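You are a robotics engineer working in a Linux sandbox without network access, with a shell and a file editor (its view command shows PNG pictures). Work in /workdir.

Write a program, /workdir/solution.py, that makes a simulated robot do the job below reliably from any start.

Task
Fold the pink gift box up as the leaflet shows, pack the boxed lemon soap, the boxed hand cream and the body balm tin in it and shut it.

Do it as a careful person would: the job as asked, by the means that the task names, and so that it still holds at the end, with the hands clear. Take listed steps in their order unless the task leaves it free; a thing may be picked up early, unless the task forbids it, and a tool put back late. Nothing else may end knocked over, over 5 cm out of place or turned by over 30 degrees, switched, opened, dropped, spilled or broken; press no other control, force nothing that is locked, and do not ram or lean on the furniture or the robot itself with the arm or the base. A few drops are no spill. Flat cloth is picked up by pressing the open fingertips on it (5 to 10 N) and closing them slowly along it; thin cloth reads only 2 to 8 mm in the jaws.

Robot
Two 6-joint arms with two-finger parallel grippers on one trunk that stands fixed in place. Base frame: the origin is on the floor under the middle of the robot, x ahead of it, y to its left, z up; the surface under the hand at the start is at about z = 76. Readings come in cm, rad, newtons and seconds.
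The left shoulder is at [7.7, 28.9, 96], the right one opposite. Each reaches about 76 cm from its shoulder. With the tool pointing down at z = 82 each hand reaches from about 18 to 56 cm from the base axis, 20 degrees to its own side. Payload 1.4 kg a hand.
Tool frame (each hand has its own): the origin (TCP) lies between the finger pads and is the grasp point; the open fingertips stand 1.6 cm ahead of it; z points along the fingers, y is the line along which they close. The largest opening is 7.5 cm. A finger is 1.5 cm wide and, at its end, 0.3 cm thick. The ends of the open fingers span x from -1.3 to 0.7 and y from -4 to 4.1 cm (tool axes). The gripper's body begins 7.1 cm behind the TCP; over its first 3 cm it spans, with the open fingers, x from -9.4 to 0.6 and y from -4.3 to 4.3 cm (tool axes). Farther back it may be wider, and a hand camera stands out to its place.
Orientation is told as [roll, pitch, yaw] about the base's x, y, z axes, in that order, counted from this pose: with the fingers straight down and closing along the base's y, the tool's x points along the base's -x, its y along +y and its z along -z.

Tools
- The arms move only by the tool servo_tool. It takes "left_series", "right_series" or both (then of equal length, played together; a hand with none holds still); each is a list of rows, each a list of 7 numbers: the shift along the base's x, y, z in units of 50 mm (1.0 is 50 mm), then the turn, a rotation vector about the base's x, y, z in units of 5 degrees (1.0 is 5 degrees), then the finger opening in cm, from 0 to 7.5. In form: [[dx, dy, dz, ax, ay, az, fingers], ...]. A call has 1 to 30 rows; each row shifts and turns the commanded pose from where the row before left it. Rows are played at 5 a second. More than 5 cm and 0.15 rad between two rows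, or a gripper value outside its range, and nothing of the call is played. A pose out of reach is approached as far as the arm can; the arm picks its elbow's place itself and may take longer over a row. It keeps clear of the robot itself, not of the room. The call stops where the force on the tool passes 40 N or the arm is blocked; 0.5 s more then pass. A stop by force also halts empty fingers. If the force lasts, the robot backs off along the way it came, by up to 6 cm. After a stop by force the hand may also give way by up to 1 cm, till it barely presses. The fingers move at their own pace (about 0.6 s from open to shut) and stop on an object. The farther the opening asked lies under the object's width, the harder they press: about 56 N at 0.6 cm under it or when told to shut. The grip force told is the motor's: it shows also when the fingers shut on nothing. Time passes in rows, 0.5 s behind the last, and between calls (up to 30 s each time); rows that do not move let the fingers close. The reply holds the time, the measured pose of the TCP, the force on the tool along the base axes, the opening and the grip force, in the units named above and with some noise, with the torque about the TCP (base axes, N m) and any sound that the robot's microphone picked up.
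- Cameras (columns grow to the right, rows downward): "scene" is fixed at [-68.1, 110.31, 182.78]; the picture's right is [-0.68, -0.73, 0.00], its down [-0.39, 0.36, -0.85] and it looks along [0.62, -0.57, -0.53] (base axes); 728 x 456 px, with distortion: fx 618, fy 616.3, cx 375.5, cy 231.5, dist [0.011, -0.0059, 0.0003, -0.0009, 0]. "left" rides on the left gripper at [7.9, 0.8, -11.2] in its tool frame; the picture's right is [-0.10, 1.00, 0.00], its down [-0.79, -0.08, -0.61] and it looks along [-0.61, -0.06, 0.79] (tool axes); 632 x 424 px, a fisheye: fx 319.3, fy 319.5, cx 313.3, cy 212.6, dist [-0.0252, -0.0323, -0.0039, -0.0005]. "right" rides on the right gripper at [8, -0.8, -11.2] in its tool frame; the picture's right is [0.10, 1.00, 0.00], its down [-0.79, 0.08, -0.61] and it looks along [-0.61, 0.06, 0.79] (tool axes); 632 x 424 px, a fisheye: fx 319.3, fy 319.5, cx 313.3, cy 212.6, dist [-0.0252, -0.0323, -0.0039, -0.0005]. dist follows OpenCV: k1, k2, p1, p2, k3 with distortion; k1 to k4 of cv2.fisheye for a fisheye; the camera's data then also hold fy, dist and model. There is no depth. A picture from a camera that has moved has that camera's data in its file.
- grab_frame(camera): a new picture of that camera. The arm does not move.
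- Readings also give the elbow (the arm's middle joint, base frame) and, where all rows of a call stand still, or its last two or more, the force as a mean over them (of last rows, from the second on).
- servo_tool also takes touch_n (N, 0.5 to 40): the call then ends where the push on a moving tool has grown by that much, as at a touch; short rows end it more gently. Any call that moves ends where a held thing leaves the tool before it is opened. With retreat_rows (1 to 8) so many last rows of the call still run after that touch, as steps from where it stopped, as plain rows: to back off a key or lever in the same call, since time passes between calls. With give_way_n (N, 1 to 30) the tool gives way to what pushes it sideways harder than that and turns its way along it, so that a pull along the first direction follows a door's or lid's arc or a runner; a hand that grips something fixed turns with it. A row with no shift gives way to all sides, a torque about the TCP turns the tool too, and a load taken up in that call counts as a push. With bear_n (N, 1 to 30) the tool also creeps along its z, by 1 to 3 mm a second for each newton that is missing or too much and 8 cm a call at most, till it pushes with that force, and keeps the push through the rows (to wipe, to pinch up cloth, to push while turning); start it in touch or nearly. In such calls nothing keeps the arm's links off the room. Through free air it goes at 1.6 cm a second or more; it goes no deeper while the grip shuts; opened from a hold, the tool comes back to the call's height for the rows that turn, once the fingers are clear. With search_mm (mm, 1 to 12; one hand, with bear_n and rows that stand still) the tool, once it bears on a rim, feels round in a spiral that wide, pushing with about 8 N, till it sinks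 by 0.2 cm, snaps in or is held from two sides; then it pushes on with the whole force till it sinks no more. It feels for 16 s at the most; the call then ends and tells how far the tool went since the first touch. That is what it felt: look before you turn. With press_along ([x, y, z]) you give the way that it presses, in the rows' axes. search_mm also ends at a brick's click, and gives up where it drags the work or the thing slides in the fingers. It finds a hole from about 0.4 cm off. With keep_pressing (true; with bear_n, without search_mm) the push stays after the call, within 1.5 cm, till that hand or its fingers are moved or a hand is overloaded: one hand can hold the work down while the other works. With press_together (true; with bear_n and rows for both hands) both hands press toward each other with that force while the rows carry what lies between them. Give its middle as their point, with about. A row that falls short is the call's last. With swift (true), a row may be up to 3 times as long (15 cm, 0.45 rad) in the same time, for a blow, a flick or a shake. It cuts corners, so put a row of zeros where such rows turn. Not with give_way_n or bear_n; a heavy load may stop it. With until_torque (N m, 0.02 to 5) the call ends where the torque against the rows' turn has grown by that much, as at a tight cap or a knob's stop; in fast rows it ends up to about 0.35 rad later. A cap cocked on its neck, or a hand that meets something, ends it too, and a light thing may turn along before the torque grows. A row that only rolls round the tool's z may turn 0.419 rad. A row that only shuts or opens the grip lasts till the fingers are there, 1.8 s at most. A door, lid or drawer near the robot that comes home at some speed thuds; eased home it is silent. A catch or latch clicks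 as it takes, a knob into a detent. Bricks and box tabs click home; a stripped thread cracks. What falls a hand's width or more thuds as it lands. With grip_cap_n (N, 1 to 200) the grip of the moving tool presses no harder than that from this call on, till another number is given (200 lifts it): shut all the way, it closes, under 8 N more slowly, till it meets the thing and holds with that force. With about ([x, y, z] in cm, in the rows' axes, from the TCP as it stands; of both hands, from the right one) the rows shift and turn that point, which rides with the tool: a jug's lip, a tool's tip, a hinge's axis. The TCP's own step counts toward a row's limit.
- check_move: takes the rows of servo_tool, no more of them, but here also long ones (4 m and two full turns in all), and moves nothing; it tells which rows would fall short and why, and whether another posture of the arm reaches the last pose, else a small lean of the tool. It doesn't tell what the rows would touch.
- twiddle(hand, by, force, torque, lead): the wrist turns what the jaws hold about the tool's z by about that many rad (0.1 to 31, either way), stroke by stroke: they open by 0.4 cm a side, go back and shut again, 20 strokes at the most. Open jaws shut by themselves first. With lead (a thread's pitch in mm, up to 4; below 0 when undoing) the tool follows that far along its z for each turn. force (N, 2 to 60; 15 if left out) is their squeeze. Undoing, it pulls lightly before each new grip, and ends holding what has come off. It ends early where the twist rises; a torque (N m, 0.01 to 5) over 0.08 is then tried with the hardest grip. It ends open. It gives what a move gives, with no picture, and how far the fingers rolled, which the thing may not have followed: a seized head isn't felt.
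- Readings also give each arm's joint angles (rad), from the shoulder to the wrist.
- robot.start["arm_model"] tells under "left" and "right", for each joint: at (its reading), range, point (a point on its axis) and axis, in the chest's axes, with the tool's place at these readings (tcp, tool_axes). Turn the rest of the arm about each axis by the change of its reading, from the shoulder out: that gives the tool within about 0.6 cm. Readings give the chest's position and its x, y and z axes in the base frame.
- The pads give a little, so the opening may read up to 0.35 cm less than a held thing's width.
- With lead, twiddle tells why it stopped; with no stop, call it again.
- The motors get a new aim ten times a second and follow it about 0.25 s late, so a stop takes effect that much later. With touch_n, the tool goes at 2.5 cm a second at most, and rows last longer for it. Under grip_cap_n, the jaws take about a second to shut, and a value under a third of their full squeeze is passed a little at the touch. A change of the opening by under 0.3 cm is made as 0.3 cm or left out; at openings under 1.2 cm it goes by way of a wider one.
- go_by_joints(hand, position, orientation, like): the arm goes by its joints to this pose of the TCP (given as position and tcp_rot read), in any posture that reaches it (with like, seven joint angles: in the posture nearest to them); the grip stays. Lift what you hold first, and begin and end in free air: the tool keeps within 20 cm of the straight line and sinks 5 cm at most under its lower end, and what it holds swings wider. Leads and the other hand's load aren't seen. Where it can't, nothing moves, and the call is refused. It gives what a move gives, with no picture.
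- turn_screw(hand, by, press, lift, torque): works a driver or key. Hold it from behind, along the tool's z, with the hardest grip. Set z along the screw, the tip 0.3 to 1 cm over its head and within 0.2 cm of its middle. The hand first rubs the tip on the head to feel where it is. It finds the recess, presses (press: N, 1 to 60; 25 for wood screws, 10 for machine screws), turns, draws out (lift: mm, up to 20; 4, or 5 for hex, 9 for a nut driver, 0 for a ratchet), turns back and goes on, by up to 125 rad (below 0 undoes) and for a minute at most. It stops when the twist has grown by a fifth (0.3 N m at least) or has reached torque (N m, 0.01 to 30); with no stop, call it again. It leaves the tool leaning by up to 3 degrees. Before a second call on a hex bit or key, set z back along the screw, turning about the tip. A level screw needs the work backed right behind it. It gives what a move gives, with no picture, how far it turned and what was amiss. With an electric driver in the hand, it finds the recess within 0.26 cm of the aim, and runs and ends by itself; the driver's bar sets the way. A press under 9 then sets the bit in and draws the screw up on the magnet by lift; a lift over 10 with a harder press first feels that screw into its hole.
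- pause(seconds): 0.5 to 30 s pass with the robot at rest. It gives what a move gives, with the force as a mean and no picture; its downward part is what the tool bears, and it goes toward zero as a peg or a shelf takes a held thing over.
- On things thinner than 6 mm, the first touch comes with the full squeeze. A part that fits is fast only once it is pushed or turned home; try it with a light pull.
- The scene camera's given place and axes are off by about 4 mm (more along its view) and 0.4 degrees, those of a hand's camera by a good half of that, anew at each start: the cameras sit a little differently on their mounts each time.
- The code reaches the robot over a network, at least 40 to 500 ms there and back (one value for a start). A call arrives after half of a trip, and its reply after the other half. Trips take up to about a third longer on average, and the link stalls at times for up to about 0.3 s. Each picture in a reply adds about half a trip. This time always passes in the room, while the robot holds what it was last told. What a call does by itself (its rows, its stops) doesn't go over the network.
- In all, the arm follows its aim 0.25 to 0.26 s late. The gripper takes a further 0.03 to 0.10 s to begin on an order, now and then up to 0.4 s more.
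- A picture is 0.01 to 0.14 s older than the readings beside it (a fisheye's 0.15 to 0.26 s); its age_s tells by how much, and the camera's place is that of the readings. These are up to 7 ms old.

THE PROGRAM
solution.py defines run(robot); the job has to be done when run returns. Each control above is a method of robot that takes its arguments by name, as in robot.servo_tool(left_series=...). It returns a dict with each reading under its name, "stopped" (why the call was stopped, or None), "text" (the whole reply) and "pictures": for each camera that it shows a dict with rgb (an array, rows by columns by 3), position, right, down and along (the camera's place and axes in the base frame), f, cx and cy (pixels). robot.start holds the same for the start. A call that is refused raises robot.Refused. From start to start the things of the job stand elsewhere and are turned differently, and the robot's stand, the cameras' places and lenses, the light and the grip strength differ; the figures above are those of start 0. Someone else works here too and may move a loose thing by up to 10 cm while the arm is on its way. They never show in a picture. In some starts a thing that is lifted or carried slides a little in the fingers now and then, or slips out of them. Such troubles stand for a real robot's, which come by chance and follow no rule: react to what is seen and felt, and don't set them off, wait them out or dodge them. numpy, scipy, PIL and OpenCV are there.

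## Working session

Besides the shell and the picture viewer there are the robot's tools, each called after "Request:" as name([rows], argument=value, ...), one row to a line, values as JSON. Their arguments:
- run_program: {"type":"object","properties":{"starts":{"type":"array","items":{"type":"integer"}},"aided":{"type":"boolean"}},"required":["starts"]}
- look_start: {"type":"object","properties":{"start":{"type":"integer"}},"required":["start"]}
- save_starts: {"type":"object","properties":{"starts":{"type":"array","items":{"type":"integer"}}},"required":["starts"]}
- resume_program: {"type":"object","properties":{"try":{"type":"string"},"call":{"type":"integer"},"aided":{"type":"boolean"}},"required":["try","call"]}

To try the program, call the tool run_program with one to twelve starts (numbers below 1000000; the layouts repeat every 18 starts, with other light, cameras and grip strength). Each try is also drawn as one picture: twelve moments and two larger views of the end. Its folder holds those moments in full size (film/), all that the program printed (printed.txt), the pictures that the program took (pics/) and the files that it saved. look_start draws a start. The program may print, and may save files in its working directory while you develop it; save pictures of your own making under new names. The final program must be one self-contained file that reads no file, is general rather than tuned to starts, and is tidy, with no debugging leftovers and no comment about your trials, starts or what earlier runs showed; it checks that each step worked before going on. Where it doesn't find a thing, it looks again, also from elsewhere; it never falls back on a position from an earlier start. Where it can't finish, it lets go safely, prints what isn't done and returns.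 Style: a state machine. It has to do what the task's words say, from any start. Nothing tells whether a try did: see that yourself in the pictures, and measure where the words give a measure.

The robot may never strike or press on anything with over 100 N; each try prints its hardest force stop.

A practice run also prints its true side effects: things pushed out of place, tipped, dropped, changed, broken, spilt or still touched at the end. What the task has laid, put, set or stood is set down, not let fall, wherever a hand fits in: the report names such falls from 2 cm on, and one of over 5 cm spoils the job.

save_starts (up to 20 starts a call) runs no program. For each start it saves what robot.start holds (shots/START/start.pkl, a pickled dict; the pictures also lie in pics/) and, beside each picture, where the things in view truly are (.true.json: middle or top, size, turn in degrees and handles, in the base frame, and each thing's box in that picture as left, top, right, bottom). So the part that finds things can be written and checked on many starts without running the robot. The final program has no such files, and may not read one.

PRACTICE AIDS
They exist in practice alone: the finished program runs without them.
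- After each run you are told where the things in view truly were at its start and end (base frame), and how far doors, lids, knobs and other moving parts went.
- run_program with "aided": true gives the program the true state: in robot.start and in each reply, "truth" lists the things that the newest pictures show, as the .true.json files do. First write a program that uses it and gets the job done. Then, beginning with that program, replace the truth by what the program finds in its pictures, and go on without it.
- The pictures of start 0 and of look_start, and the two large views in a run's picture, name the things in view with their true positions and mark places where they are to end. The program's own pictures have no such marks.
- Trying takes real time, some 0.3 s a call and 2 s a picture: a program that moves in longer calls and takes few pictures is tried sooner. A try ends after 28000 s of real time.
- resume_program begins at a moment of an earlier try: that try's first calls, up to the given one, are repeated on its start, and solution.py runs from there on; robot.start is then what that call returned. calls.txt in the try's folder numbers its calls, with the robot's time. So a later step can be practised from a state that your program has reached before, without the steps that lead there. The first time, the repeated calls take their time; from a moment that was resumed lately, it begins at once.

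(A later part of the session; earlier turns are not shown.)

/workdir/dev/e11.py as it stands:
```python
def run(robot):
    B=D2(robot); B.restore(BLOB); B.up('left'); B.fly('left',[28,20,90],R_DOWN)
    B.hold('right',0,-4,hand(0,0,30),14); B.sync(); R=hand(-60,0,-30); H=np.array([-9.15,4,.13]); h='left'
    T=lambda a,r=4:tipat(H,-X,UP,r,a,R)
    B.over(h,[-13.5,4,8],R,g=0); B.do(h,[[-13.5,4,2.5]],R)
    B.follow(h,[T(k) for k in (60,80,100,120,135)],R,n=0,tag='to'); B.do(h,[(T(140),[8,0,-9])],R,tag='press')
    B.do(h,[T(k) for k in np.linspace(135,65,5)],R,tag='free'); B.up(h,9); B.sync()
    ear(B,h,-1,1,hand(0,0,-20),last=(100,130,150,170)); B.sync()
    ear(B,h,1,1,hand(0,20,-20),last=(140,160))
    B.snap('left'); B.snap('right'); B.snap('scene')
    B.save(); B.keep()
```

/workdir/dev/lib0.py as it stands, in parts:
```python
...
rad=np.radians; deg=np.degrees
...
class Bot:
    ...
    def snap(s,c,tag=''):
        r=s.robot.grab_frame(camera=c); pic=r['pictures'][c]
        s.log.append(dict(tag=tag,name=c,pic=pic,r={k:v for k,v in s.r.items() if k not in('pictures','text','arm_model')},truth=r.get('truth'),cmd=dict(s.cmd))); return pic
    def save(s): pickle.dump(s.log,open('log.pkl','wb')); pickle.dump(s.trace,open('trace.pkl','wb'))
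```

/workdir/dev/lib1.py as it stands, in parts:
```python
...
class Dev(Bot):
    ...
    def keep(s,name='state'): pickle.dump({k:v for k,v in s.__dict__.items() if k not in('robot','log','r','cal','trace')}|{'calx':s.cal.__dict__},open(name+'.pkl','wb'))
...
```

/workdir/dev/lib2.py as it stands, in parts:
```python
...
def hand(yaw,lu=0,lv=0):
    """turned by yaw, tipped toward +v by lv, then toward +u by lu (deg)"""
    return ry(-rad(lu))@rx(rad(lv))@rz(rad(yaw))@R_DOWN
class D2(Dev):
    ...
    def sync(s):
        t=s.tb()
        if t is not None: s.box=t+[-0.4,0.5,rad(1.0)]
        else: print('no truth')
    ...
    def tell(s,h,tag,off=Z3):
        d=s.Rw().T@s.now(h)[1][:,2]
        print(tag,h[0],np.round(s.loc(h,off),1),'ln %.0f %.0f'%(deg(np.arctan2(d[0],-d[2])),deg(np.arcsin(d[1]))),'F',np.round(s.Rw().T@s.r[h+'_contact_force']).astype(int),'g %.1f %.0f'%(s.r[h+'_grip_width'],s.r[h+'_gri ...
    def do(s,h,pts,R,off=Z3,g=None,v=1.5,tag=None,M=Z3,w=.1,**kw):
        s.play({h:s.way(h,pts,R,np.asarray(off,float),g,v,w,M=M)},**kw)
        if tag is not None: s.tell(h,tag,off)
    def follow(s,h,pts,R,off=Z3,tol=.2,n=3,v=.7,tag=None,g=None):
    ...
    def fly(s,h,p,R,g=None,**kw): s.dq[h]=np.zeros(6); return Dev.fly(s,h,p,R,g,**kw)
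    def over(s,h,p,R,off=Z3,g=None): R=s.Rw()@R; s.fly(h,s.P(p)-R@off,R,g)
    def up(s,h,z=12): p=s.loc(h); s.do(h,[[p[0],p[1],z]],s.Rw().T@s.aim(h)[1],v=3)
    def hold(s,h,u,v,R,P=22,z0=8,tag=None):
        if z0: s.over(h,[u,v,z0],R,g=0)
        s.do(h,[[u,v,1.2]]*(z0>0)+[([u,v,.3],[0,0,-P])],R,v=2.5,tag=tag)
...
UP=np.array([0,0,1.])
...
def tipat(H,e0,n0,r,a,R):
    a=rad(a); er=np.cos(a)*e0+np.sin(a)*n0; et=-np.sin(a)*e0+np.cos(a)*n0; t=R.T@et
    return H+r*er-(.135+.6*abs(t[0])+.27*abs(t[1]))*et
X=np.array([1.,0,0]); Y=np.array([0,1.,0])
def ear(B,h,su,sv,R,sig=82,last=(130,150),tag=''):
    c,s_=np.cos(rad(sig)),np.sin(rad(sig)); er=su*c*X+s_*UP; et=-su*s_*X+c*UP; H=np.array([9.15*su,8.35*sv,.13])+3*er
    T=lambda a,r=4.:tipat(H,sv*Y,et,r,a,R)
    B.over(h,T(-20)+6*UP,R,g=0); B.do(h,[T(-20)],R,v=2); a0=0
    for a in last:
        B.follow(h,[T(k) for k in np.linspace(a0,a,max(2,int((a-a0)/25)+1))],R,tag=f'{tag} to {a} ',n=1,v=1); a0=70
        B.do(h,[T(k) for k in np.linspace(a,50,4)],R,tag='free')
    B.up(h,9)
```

Request:
resume_program(try="022_start5", call=180, aided=true)

```text
start 5: the program ran to its end; ended at 479 s after 61 calls; force stops 0; side effects: gb box is still touched; picture: runs/023_start5/film.png
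truly, at the start (base frame, cm): pink gift box middle [35.7, -5.3, 76.1], turned -178.0 degrees; boxed lemon soap middle [58.9, 0.0, 78.3], turned -98.0 degrees; pink gift box inside top [35.7, -5.4, 76.3], turned -178.0 degrees; boxed hand cream middle [56.5, -13.8, 78.3], turned -98.0 degrees; body balm tin middle [54.4, -26.2, 78.2], turned -100.0 degrees; pink gift box right front ear middle [23.5, 5.5, 76.1], turned to -0.0 degrees (shut 90.0, open 0.0); pink gift box back wall middle [36.2, -16.5, 76.1], turned to -0.0 degrees (shut 90.0, open 0.0); pink gift box lid middle [36.6, -27.2, 76.1], turned to 0.0 degrees (shut 90.0, open 0.0); pink gift box front wall middle [35.2, 6.0, 76.1], turned to -0.0 degrees (shut 90.0, open 0.0); pink gift box wall top middle [35.1, 8.8, 76.1], turned to -0.0 degrees (shut 90.0, open 0.0); pink gift box right side middle [24.0, -5.8, 76.1], turned to 0.0 degrees (shut 90.0, open 0.0); pink gift box right lid wing middle [26.0, -28.0, 76.1], turned to 0.0 degrees (shut 90.0, open 0.0); pink gift box right back ear middle [24.5, -16.9, 76.1], turned to 0.0 degrees (shut 90.0, open 0.0); pink gift box inner wall middle [35.0, 11.7, 76.1], turned to -0.0 degrees (shut 90.0, open 0.0); pink gift box left lid wing middle [47.3, -27.0, 76.1], turned to 0.0 degrees (shut 90.0, open 0.0); pink gift box left back ear middle [47.9, -15.9, 76.1], turned to 0.0 degrees (shut 90.0, open 0.0)
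truly, at the end (base frame, cm): pink gift box middle [39.8, -6.2, 76.1], turned 166.0 degrees; boxed lemon soap middle [58.9, 0.0, 78.3], turned -98.0 degrees; pink gift box inside top [39.8, -6.4, 76.3], turned 166.0 degrees; boxed hand cream middle [56.5, -13.8, 78.3], turned -98.0 degrees; body balm tin middle [54.4, -26.2, 78.2], turned -100.0 degrees; pink gift box back wall middle [37.1, -17.1, 76.1], turned to 0.1 degrees (shut 90.0, open 0.0); pink gift box left front ear middle [49.0, 0.6, 79.5], turned to 81.1 degrees (shut 90.0, open 0.0); pink gift box left side middle [49.5, -8.6, 78.6], turned to 71.1 degrees (shut 90.0, open 0.0); pink gift box front wall middle [42.5, 4.7, 76.1], turned to -0.0 degrees (shut 90.0, open 0.0); pink gift box left back ear middle [46.9, -19.5, 78.5], turned to -2.3 degrees (shut 90.0, open 0.0); pink gift box wall top middle [43.2, 7.5, 76.2], turned to 0.4 degrees (shut 90.0, open 0.0); pink gift box right side middle [29.6, -3.7, 78.3], turned to 58.8 degrees (shut 90.0, open 0.0); pink gift box inner wall middle [43.9, 10.3, 76.2], turned to 1.2 degrees (shut 90.0, open 0.0); pink gift box right back ear middle [26.9, -14.5, 78.3], turned to -1.2 degrees (shut 90.0, open 0.0); pink gift box lid middle [34.5, -27.5, 76.2], turned to -0.1 degrees (shut 90.0, open 0.0); gift board middle [56.8, -12.4, 76.5], turned -100.0 degrees
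truly, parts that move: pink gift box right front ear turns from 90 (shut) to 0 (open) degrees: -0 at the start, -7.9 to 17 on the way, 2.5 at the end; pink gift box back wall turns from 90 (shut) to 0 (open) degrees: -0 at the start, -0.2 to 1.9 on the way, 0.1 at the end; pink gift box lid turns from 90 (shut) to 0 (open) degrees: 0 at the start, -0.1 to 0 on the way, -0.1 at the end; pink gift box front wall turns from 90 (shut) to 0 (open) degrees: -0 at the start, -7.6 to 0.4 on the way, -0 at the end; pink gift box wall top turns from 90 (shut) to 0 (open) degrees: -0 at the start, -0 to 3.8 on the way, 0.4 at the end; pink gift box right side turns from 90 (shut) to 0 (open) degrees: 0 at the start, 0 to 138.9 on the way, 58.8 at the end; pink gift box right lid wing turns from 90 (shut) to 0 (open) degrees: 0 at the start, 0 to 0.2 on the way, 0.2 at the end; pink gift box right back ear turns from 90 (shut) to 0 (open) degrees: 0 at the start, -7.9 to 0 on the way, -1.2 at the end
to4 l [-7.2  4.1  3.4] ln -1 -30 F [-6  2  2] g 0.0 44 Fbe=-2 Ffe=-3 Fs=84 Ns=125 |38.1,-5.7,175,t0
press l [-6.2  4.1  2.9] ln 0 -30 F [-8 -1  5] g 0.0 44 Fbe=-2 Ffe=-3 Fs=84 Nbe=-8 Nfe=-8 Ns=139 |38.1,-5.7,174,t0
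free l [-11.4   4.1   3.2] ln -1 -30 F [1 0 0] g 0.0 44 Fbe=-2 Fs=84 Ns=79 |38.2,-5.7,174,t0
 to 100 5 l [-3.2  6.8  4.5] ln 5 -23 F [ 0 -1  3] g 0.0 44 Fbe=-2 Ffe=-2 Fs=84 Nbe=-1 Nfe=1 Ns=124 iw=1 |39.8,-6.2,166,t0
free l [-7.1  8.9  5. ] ln -2 -26 F [ 0 -3  6] g 0.0 44 Fbe=-2 Fs=84 Nbe=-1 Nfe=3 Ns=71 iw=1 |39.8,-6.2,166,t0
 to 130 3 l [-6.2  6.3  3.6] ln -0 -20 F [-2  1  1] g 0.0 44 Fbe=-2 Fs=84 Nbe=-1 Nfe=3 Ns=65 iw=1 |39.8,-6.2,166,t0
free l [-6.5 11.4  3.2] ln 0 -20 F [ 1 -1  0] g 0.0 44 Fbe=-2 Fs=84 Nbe=-1 Ns=63 iw=1 |39.8,-6.2,166,t0
 to 150 4 l [-6.9  5.3  3.3] ln 0 -20 F [0 0 1] g 0.0 44 Fbe=-2 Fs=84 Nbe=-1 Nfe=3 Ns=63 iw=1 |39.8,-6.2,166,t0
free l [-6.5 11.3  3.1] ln 1 -20 F [ 2 -2  0] g 0.0 43 Fbe=-2 Fs=84 Nbe=-1 Ns=63 iw=1 |39.8,-6.2,166,t0
 to 170 5 l [-8.1  4.7  3. ] ln -0 -20 F [2 0 0] g 0.0 44 Fbe=-2 Fs=84 Nbe=-1 Nfe=3 Ns=53 iw=1 |39.8,-6.2,166,t0
free l [-6.6 11.5  3. ] ln -0 -20 F [2 0 0] g 0.0 44 Fbe=-2 Fs=84 Nbe=-1 Nfe=1 Ns=59 iw=1 |39.8,-6.2,166,t0
 to 140 6 l [6.6 5.5 3.9] ln 20 -20 F [3 1 0] g 0.0 44 Fbe=-2 Ffe=132 Fs=72 Nbe=-1 Ns=59 iw=1 |39.8,-6.2,166,t0
free l [ 7.3 11.5  3.8] ln 21 -20 F [ 1  0 -1] g 0.0 44 Fbe=-2 Ffe=71 Fs=73 Nbe=-1 Nfe=2 Ns=59 iw=1 |39.8,-6.2,166,t0
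 to 160 4 l [7.6 4.7 3.5] ln 20 -20 F [-2  1  1] g 0.0 44 Fbe=-2 Ffe=150 Fs=71 Nbe=-1 Ns=59 iw=1 |39.8,-6.2,166,t0
free l [ 7.3 11.5  3.8] ln 21 -20 F [-2  1 -1] g 0.0 44 Fbe=-2 Ffe=81 Fs=71 Nbe=-1 Nfe=2 Ns=59 iw=1 |39.8,-6.2,166,t0
```

```bash
cd /workdir/dev; python3 - <<'EOF'
s=open('lib2.py').read()
s=s[:s.index("def ear(")]+'''def ear(B,h,su,sv,sig=82,last=165,tag=''):
    c,s_=np.cos(rad(sig)),np.sin(rad(sig)); er=su*c*X+s_*UP; et=-su*s_*X+c*UP; H=np.array([9.15*su,8.35*sv,.13])+2.2*er
    Ra=lambda a:hand(50*sv,np.interp(a,[0,90,160],[25,5,-10] if su<0 else [-10,0,15]),-20*sv)
    T=lambda a,r=4.8:(tipat(H,sv*Y,et,r,a,Ra(a)),Ra(a))
    p,R=T(-15); B.over(h,p+6*UP,R,g=0); B.do(h,[p],R,v=2)
    B.follow(h,[T(k) for k in (0,20,45,70,95,120,140,155,last)],R,tag=tag,n=1,v=1)
    B.do(h,[(T(k)[0],Z3,T(k)[1]) for k in np.linspace(last,65,5)],R,tag='free')
    p,R=T(65); B.do(h,[p+7*UP],R,v=2.5)
'''
open('lib2.py','w').write(s)
s=open('e11.py').read()
s=s.replace("hand(0,0,30),14)","hand(0,0,30),18)")
s=s[:s.index("    ear(B")]+'''    ear(B,h,-1,1,tag='e+'); B.sync(); ear(B,h,1,1,tag='e')
    B.snap('left'); B.up('right'); B.fly('right',[32,-25,90],hand(-30)); B.hold('left',0,3,hand(0,0,-30),18); B.sync()
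    ear(B,'right',1,-1,tag='e'); B.sync(); ear(B,'right',-1,-1,tag='e')
    B.snap('right'); B.snap('scene')
    B.save(); B.keep()
'''
open('e11.py','w').write(s)
EOF
./mk.sh lib0.py lib1.py lib2.py blob_.py e11.py && python3 mock.py
```

```text
built
REACH left [50.05  6.91 84.05] [16.51 77.08 14.12 91.17 68.46 64.25] -0.05518753359299167Traceback (most recent call last):
  File "/workdir/dev/mock.py", line 28, in <module>
    try: G['run'](m)
         ~~~~~~~~^^^
  File "/workdir/solution.py", line 351, in run
    ear(B,h,-1,1,tag='e+'); B.sync(); ear(B,h,1,1,tag='e')
                                      ~~~^^^^^^^^^^^^^^^^^
  File "/workdir/solution.py", line 339, in ear
    p,R=T(-15); B.over(h,p+6*UP,R,g=0); B.do(h,[p],R,v=2)
                ~~~~~~^^^^^^^^^^^^^^^^
  File "/workdir/solution.py", line 296, in over
    def over(s,h,p,R,off=Z3,g=None): R=s.Rw()@R; s.fly(h,s.P(p)-R@off,R,g)
                                                 ~~~~~^^^^^^^^^^^^^^^^^^^^
  File "/workdir/solution.py", line 295, in fly
    def fly(s,h,p,R,g=None,**kw): s.dq[h]=np.zeros(6); return Dev.fly(s,h,p,R,g,**kw)
                                                              ~~~~~~~^^^^^^^^^^^^^^^^
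  File "/workdir/solution.py", line 219, in fly
    def fly(s,h,p,R,g=None,**kw): return s.play({h:s.flight(h,p,R,g)},**kw)
                                                   ~~~~~~~~^^^^^^^^^
  File "/workdir/solution.py", line 212, in flight
    if m<0.01: print('REACH',h,p,deg(q1),m); raise RuntimeError('reach')
                                             ^^^^^^^^^^^^^^^^^^^^^^^^^^^
RuntimeError: reach
```

```bash
cd /workdir/dev; python3 - <<'EOF'
s=open('e11.py').read()
s=s.replace("B.up(h,9); B.sync()\n","B.up(h,12); B.fly(h,[30,16,88],hand(0)); B.sync()\n    Rr=hand(0,0,30); B.do('right',[[0,-4,1],[-7,-1,1]],Rr); B.follow('right',[[-10,-1,1],[-13.5,-1,1]],Rr,n=1); B.sync(); B.tell('right','pushed'); B.do('right',[[0,-4,1]],Rr); B.hold('right',0,-4,Rr,18,z0=0)\n    if B.box[0]>37: B.box[0]=33.5\n")
open('e11.py','w').write(s)
EOF
./mk.sh lib0.py lib1.py lib2.py blob_.py e11.py && python3 mock.py
```

```text
built
REACH right [-11.43 -12.78   2.03] [ 16.12 -27.71 175.81   2.43  79.02  72.1 ] -0.023218456777345242
REACH right [-11.43 -12.78   2.03] [ 16.12 -18.91 178.13  -8.65  79.02  72.1 ] -0.06265661560019264
REACH right [-10.18 -13.15   2.21] [ 14.23 -17.06 176.95  -8.99  78.08  70.43] -0.04193739648292416
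REACH right [-10.18 -13.15   2.21] [ 12.5  -15.34 175.73  -9.18  77.22  68.89] -0.02060232782818483
mock ok 76 calls!!MOCK reach 65 right [ 21.14 -18.05  81.11] [ 16.12 -27.71 175.81   2.43  79.02  72.1 ] -0.0145304322089439
!!MOCK reach 65 right [ 21.11 -18.06  79.56] [ 16.12 -18.91 178.13  -8.65  79.02  72.1 ] -0.05497341055624316
!!MOCK reach 66 right [ 21.73 -18.28  79.65] [ 14.23 -17.06 176.95  -8.99  78.08  70.43] -0.034333957092024026
!!MOCK reach 66 right [ 22.34 -18.51  79.73] [ 12.5  -15.34 175.73  -9.18  77.22  68.89] -0.013063405298795683
```

```bash
cd /workdir/dev; python3 - <<'EOF'
s=open('lib2.py').read()
s=s.replace("    T=lambda a,r=4.8","    if su<0 and sv<0: Ra=lambda a:hand(np.interp(a,[0,90],[-68,-50]),np.interp(a,[0,90,160],[13,3,-10]),np.interp(a,[0,90],[0,15]))\n    T=lambda a,r=4.8")
open('lib2.py','w').write(s)
s=open('e11.py').read()
s=s.replace("[[-10,-1,1],[-13.5,-1,1]]","[[-10,-1,1],[-12,-1,1]]").replace("B.box[0]=33.5","B.box[0]=34.5")
open('e11.py','w').write(s)
EOF
./mk.sh lib0.py lib1.py lib2.py blob_.py e11.py && python3 mock.py
```

```text
built
mock ok 76 calls
```

Request:
resume_program(try="022_start5", call=180, aided=true)

```text
start 5: the program ran to its end; ended at 433 s after 23 calls; force stops 1, the hardest at 40 N; side effects: gb box is still touched; gb box right front ear is still touched; picture: runs/024_start5/film.png
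truly, at the start (base frame, cm): pink gift box middle [35.7, -5.3, 76.1], turned -178.0 degrees; boxed lemon soap middle [58.9, 0.0, 78.3], turned -98.0 degrees; pink gift box inside top [35.7, -5.4, 76.3], turned -178.0 degrees; boxed hand cream middle [56.5, -13.8, 78.3], turned -98.0 degrees; body balm tin middle [54.4, -26.2, 78.2], turned -100.0 degrees; pink gift box right front ear middle [23.5, 5.5, 76.1], turned to -0.0 degrees (shut 90.0, open 0.0); pink gift box back wall middle [36.2, -16.5, 76.1], turned to -0.0 degrees (shut 90.0, open 0.0); pink gift box lid middle [36.6, -27.2, 76.1], turned to 0.0 degrees (shut 90.0, open 0.0); pink gift box front wall middle [35.2, 6.0, 76.1], turned to -0.0 degrees (shut 90.0, open 0.0); pink gift box wall top middle [35.1, 8.8, 76.1], turned to -0.0 degrees (shut 90.0, open 0.0); pink gift box right side middle [24.0, -5.8, 76.1], turned to 0.0 degrees (shut 90.0, open 0.0); pink gift box right lid wing middle [26.0, -28.0, 76.1], turned to 0.0 degrees (shut 90.0, open 0.0); pink gift box right back ear middle [24.5, -16.9, 76.1], turned to 0.0 degrees (shut 90.0, open 0.0); pink gift box inner wall middle [35.0, 11.7, 76.1], turned to -0.0 degrees (shut 90.0, open 0.0); pink gift box left lid wing middle [47.3, -27.0, 76.1], turned to 0.0 degrees (shut 90.0, open 0.0); pink gift box left back ear middle [47.9, -15.9, 76.1], turned to 0.0 degrees (shut 90.0, open 0.0)
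truly, at the end (base frame, cm): pink gift box middle [34.5, -5.4, 76.2], turned 179.0 degrees; boxed lemon soap middle [58.9, 0.0, 78.3], turned -98.0 degrees; pink gift box inside top [34.5, -5.6, 76.3], turned 179.0 degrees; boxed hand cream middle [56.5, -13.8, 78.3], turned -98.0 degrees; body balm tin middle [54.4, -26.2, 78.2], turned -100.0 degrees; pink gift box right front ear middle [24.6, 6.0, 78.5], turned to -1.4 degrees (shut 90.0, open 0.0); pink gift box back wall middle [34.4, -16.7, 76.2], turned to -0.0 degrees (shut 90.0, open 0.0); pink gift box right side middle [24.5, -5.3, 78.6], turned to 70.2 degrees (shut 90.0, open 0.0); pink gift box left side middle [43.9, -5.6, 78.7], turned to 84.3 degrees (shut 90.0, open 0.0); pink gift box right back ear middle [24.3, -16.5, 78.5], turned to -1.2 degrees (shut 90.0, open 0.0); pink gift box left back ear middle [43.9, -16.7, 78.7], turned to -2.4 degrees (shut 90.0, open 0.0); pink gift box wall top middle [34.7, 8.7, 76.2], turned to -0.0 degrees (shut 90.0, open 0.0); pink gift box front wall middle [34.7, 5.8, 76.2], turned to 0.2 degrees (shut 90.0, open 0.0); pink gift box inner wall middle [34.8, 11.5, 76.2], turned to -0.0 degrees (shut 90.0, open 0.0); pink gift box lid middle [34.2, -27.4, 76.2], turned to -0.1 degrees (shut 90.0, open 0.0); pink gift box left front ear middle [44.2, 5.7, 78.7], turned to -2.5 degrees (shut 90.0, open 0.0)
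truly, parts that move: pink gift box right front ear turns from 90 (shut) to 0 (open) degrees: -0 at the start, -8.4 to 0.3 on the way, -1.4 at the end; pink gift box back wall turns from 90 (shut) to 0 (open) degrees: -0 at the start, -0 to 0.1 on the way, -0 at the end; pink gift box lid turns from 90 (shut) to 0 (open) degrees: 0 at the start, -0.1 to 0 on the way, -0.1 at the end; pink gift box front wall turns from 90 (shut) to 0 (open) degrees: -0 at the start, -0 to 0.2 on the way, 0.2 at the end; pink gift box wall top turns from 90 (shut) to 0 (open) degrees: -0 at the start, -0 to -0 on the way, -0 at the end; pink gift box right side turns from 90 (shut) to 0 (open) degrees: 0 at the start, 0 to 139.3 on the way, 70.2 at the end; pink gift box right lid wing turns from 90 (shut) to 0 (open) degrees: 0 at the start, 0 to 0.1 on the way, 0.1 at the end; pink gift box right back ear turns from 90 (shut) to 0 (open) degrees: 0 at the start, -8.4 to 0 on the way, -1.2 at the end
to4 l [-7.1  4.   3.5] ln -1 -30 F [-5  2  1] g 0.0 43 Fbe=-2 Ffe=-3 Fs=84 Ns=126 |38.1,-5.8,174,t0
press l [-6.2  4.   2.9] ln 0 -30 F [-9 -1  8] g 0.0 43 Fbe=-2 Ffe=-3 Fs=84 Nbe=-8 Nfe=-8 Ns=139 |38.1,-5.8,174,t0
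free l [-11.4   4.1   3.3] ln -1 -30 F [ 1 -1  0] g 0.0 44 Fbe=-2 Ffe=-3 Fs=84 Nbe=-1 Nfe=-1 Ns=81 |38.1,-5.8,174,t0
pushed r [-8.6 -0.4  1. ] ln 3 30 F [ 1  0 -1] g 0.0 44 Fbe=-2 Ffe=-3 Fs=84 Nbe=-1 Nfe=-1 Ns=72 |34.5,-5.4,179,t0
STOP stopped in row 3 (left hand): the force on the tool passed its limit at 40 N (the readings are from after the stop); the commanded pose is now the measured one
```

```bash
cd /workdir; ls; ls dev runs
```

```text
__pycache__
dev
pics
runs
shots
solution.py
start0
tab.py
dev:
blob.py
blob_.py
e1.py
e10.py
e11.py
e2.py
e3.py
e4.py
e5.py
e6.py
e7.py
e8.py
e9.py
fing.py
fit0.py
fit1.py
fit2.py
fit3.py
kin.py
kq.py
lib0.py
lib1.py
lib2.py
mk.sh
mock.py
t1.py
t2.py
top.py
util.py

runs:
002_start4
003_start5
004_start5
005_start5
006_start5
007_start5
008_start5
009_start5
010_start5
011_start5
012_start5
013_start5
014_start5
015_start5
016_start5
017_start5
018_start5
019_start5
020_start5
021_start5
022_start5
023_start5
024_start5
```

```bash
cd /workdir/dev; cat lib0.py; cat mk.sh; cat mock.py; cat blob.py
```

```text
import numpy as np, cv2, pickle, time
from scipy.spatial.transform import Rotation as Rot
from scipy.optimize import least_squares
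np.set_printoptions(precision=2,suppress=True,linewidth=200)
R_DOWN=np.diag([-1.,1,-1])
HANDS=('left','right')
SIDE={'left':1.,'right':-1.}
LIM=np.array([[-2.583,3.019],[-1.536,2.059],[0.035,3.054],[-1.536,1.536],[0.035,3.107],[-2.059,2.059]])
rad=np.radians; deg=np.degrees
def unit(v):
    v=np.asarray(v,float); return v/np.linalg.norm(v)
def rv(v):
    return cv2.Rodrigues(np.asarray(v,float))[0]
def logr(R): return Rot.from_matrix(R).as_rotvec()
def rx(a): c,s=np.cos(a),np.sin(a); return np.array([[1,0,0],[0,c,-s],[0,s,c]])
def ry(a): c,s=np.cos(a),np.sin(a); return np.array([[c,0,s],[0,1,0],[-s,0,c]])
def rz(a): c,s=np.cos(a),np.sin(a); return np.array([[c,-s,0],[s,c,0],[0,0,1]])
def wrap(a): return (a+np.pi)%(2*np.pi)-np.pi
L1,L2,A2=26.4,np.hypot(24.5,6.),np.arctan2(6.,24.5)
def fk(h,q,full=False):
    s=SIDE[h]
    Ra=rz(-s*q[0]); b=np.array([6.,30*s,96.])
    p1=b+Ra@[2.,0,0]; Rb=Ra@ry(q[1]); p2=p1+Rb@[0,0,L1]
    Rc=Rb@ry(q[2]-np.pi/2); p3=p2+Rc@[24.5,0,6.]
    Rd=Rc@ry(q[3]-np.pi/2); p4=p3+Rd@[0,0,-7.4]
    Re=Rd@rx(s*(q[4]-np.pi/2)); Rf=Re@rz(s*q[5])
    p=p4+Rf@[-4.4,0,-16.63]
    if full: return p,Rf@R_DOWN,np.array([b,p1,p2,p3,p4,p4]),np.array([[0,0,-s],Ra[:,1],Ra[:,1],Ra[:,1],s*Rd[:,0],s*Re[:,2]])
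    return p,Rf@R_DOWN
def ik(h,p,R):
    """joint angles and the margin (rad) to the nearest limit; negative when out of reach"""
    s=SIDE[h]; W=p-16.63*R[:,2]-4.4*R[:,0]
    az=np.arctan2(W[1]-30*s,W[0]-6.); Ra=rz(az); z=Ra.T@R[:,2]
    t5=np.arcsin(np.clip(z[1],-1,1)); phi=np.arctan2(-z[0],-z[2])
    r=np.hypot(W[0]-6.,W[1]-30*s)-2+7.4*np.sin(phi); hgt=W[2]-96+7.4*np.cos(phi)
    d=np.hypot(r,hgt); c=(d*d-L1*L1-L2*L2)/(2*L1*L2); bend=np.arccos(np.clip(c,-1,1))
    q2=np.arctan2(r,hgt)-np.arctan2(L2*np.sin(bend),L1+L2*np.cos(bend)); q3=bend+A2
    q4=wrap(phi+np.pi-q2-q3)
    M=(Ra@ry(phi)@rx(t5)).T@R@R_DOWN
    q=np.array([-s*az,q2,q3,q4,np.pi/2+s*t5,s*np.arctan2(M[1,0],M[0,0])])
    m=min((q-LIM[:,0]).min(),(LIM[:,1]-q).min(),(L1+L2-d)*0.1)
    return q,m
def read_pose(r,h):
    return np.array(r[h+'_position'],float), Rot.from_euler('xyz',r[h+'_tcp_rot']).as_matrix()@R_DOWN
def read_q(r,h): return np.array(r[h+'_joint angles'])[[0,1,3,4,5,6]]
def project(cam,P,pos=None,Rc=None):
    if Rc is None: Rc=np.array([cam['right'],cam['down'],cam['along']]).T; pos=np.array(cam['position'])
    X=(np.asarray(P,float)-pos)@Rc; k=cam['dist']
    if cam['model']=='fisheye':
        r=np.maximum(np.hypot(X[...,0],X[...,1]),1e-9); t=np.arctan2(r,X[...,2]); t2=np.minimum(t,1.25)**2
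        g=t*(1+t2*(k[0]+t2*(k[1]+t2*(k[2]+t2*k[3]))))/r; x,y=X[...,0]*g,X[...,1]*g
    else:
        a,b=X[...,0]/X[...,2],X[...,1]/X[...,2]; r2=np.minimum(a*a+b*b,2.); g=1+r2*(k[0]+r2*(k[1]+r2*k[4]))
        x=a*g+2*k[2]*a*b+k[3]*(r2+2*a*a); y=b*g+k[2]*(r2+2*b*b)+2*k[3]*a*b
    return np.stack([cam['cx']+cam['f']*x,cam['cy']+cam['fy']*y],-1)
class Bot:
    def __init__(s,robot):
        s.robot=robot; s.r=robot.start; s.log=[]; s.n=0; s.trace=[]
        s.cmd={h:read_pose(s.r,h) for h in HANDS}; s.g={h:round(s.r[h+'_grip_width'],1) for h in HANDS}
    def play(s,paths,**kw):
        """paths: hand -> list of (p,R,g) poses, one a row"""
        n=max(len(v) for v in paths.values()); fine={h:[] for h in paths}; at={h:s.cmd[h] for h in paths}
        for k in range(n):
            to={h:v[min(k,len(v)-1)] for h,v in paths.items()}; m=max(len(s.line(h,*to[h],4.8,0.145,at[h])) for h in paths)
            for h in paths: fine[h]+=s.line(h,*to[h],4.8,0.145,at[h],m); at[h]=to[h][:2]
        paths=fine; n=max(len(v) for v in paths.values())
        for i in range(0,n,30):
            args={}
            for h,path in paths.items():
                rows=[]
                for k in range(i,min(n,i+30)):
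                    p,R,g=path[min(k,len(path)-1)]; p0,R0=s.cmd[h]
                    rows.append([*map(float,(p-p0)/5),*map(float,deg(logr(R@R0.T))/5),float(g)]); s.cmd[h]=(p,R); s.g[h]=g
                args[h+'_series']=rows
            s.r=s.robot.servo_tool(**args,**kw)
            for l in s.r['text'].split('\n'):
                if not l.startswith(('left_','right_','time','chest','left joints','right joints','stops so far','stopped in')): print('TEXT',l)
            for h in paths: s.trace.append((h,ik(h,*s.cmd[h])[0],read_q(s.r,h),ik(h,*read_pose(s.r,h))[0],s.r[h+'_contact_force'],s.r[h+'_moment']))
            if 'out of reach' in s.r['text'] or s.r['stopped']:
                print('STOP',s.r['stopped']); s.n+=1
                if s.n>0: s.save(); raise SystemExit
                for h in paths: s.cmd[h]=read_pose(s.r,h); getattr(s,'dq',{})[h]=np.zeros(6)
                break
        return s.r
    def line(s,h,p,R=None,g=None,v=3.,w=0.12,start=None,n=1):
        p0,R0=start or s.cmd[h]; p=np.asarray(p,float); R=R0 if R is None else R; g=s.g[h] if g is None else g
        a=logr(R@R0.T); n=max(n,int(np.ceil(max(np.linalg.norm(p-p0)/v,np.linalg.norm(a)/w))))
        return [(p0+(p-p0)*k/n,rv(a*k/n)@R0,g) for k in range(1,n+1)]
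    def move(s,h,p,R=None,g=None,v=3.,w=0.12,**kw):
        return s.play({h:s.line(h,p,R,g,v,w)},**kw)
    def snap(s,c,tag=''):
        r=s.robot.grab_frame(camera=c); pic=r['pictures'][c]
        s.log.append(dict(tag=tag,name=c,pic=pic,r={k:v for k,v in s.r.items() if k not in('pictures','text','arm_model')},truth=r.get('truth'),cmd=dict(s.cmd))); return pic
    def save(s): pickle.dump(s.log,open('log.pkl','wb')); pickle.dump(s.trace,open('trace.pkl','wb'))
#!/bin/bash
cd /workdir/dev; cat "$@" > ../solution.py; python3 -m py_compile ../solution.py && echo built
"""dry run of a resumed experiment: perfect arm, checks row limits and reach"""
import sys,runpy,pickle,base64,os,numpy as np
from scipy.spatial.transform import Rotation as Rot
os.chdir('/tmp'); G=runpy.run_path('/workdir/solution.py'); G=G['run'].__globals__
class M:
    class Refused(Exception): pass
    def __init__(s):
        d=pickle.loads(base64.b64decode(G['BLOB'])); s.c=dict(d['cmd']); s.g=dict(d['g']); s.n=0; s.start=s.rep()
    def rep(s):
        r={'stopped':None,'text':'time','time':0,'truth':[],'pictures':{}}
        for h,(p,R) in s.c.items():
            r[h+'_position']=list(p); r[h+'_tcp_rot']=list(Rot.from_matrix(R@G['R_DOWN']).as_euler('xyz')); r[h+'_contact_force']=np.zeros(3); r[h+'_grip_width']=s.g[h]; r[h+'_gripper_force']=0; r[h+'_moment']=np.zeros(3)
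            r[h+'_joint angles']=list(np.insert(G['ik'](h,p,R)[0],2,0))
        return r
    def servo_tool(s,**k):
        s.n+=1
        for h in ('left','right'):
            for row in k.get(h+'_series',[]):
                row=np.array(row); assert np.linalg.norm(row[:3])<=1.0001 and np.linalg.norm(row[3:6])*5<=8.6,row
                p,R=s.c[h]; s.c[h]=(p+5*row[:3],Rot.from_rotvec(np.radians(5*row[3:6])).as_matrix()@R); s.g[h]=row[6]
                q,m=G['ik'](h,*s.c[h])
                if m<0.005: print('!!MOCK reach',s.n,h,s.c[h][0],np.degrees(q),m,file=sys.stderr)
        return s.rep()
    def check_move(s,**k): return {'text':'ok'}
    def pause(s,seconds): return s.rep()
    def grab_frame(s,camera): return {'pictures':{camera:None},'truth':[]}
m=M(); so=sys.stdout; sys.stdout=open('/tmp/mock.out','w')
try: G['run'](m)
finally: sys.stdout.flush(); sys.stdout=so; os.system('grep REACH /tmp/mock.out | head -5')
print('mock ok',m.n,'calls')
import sys,glob,base64
d=glob.glob(f'/workdir/runs/{int(sys.argv[1]):03d}_*')[0]; n=sys.argv[2] if len(sys.argv)>2 else 'state'
open('/workdir/dev/blob_.py','w').write(f"BLOB={base64.b64encode(open(f'{d}/{n}.pkl','rb').read())!r}\n")
```

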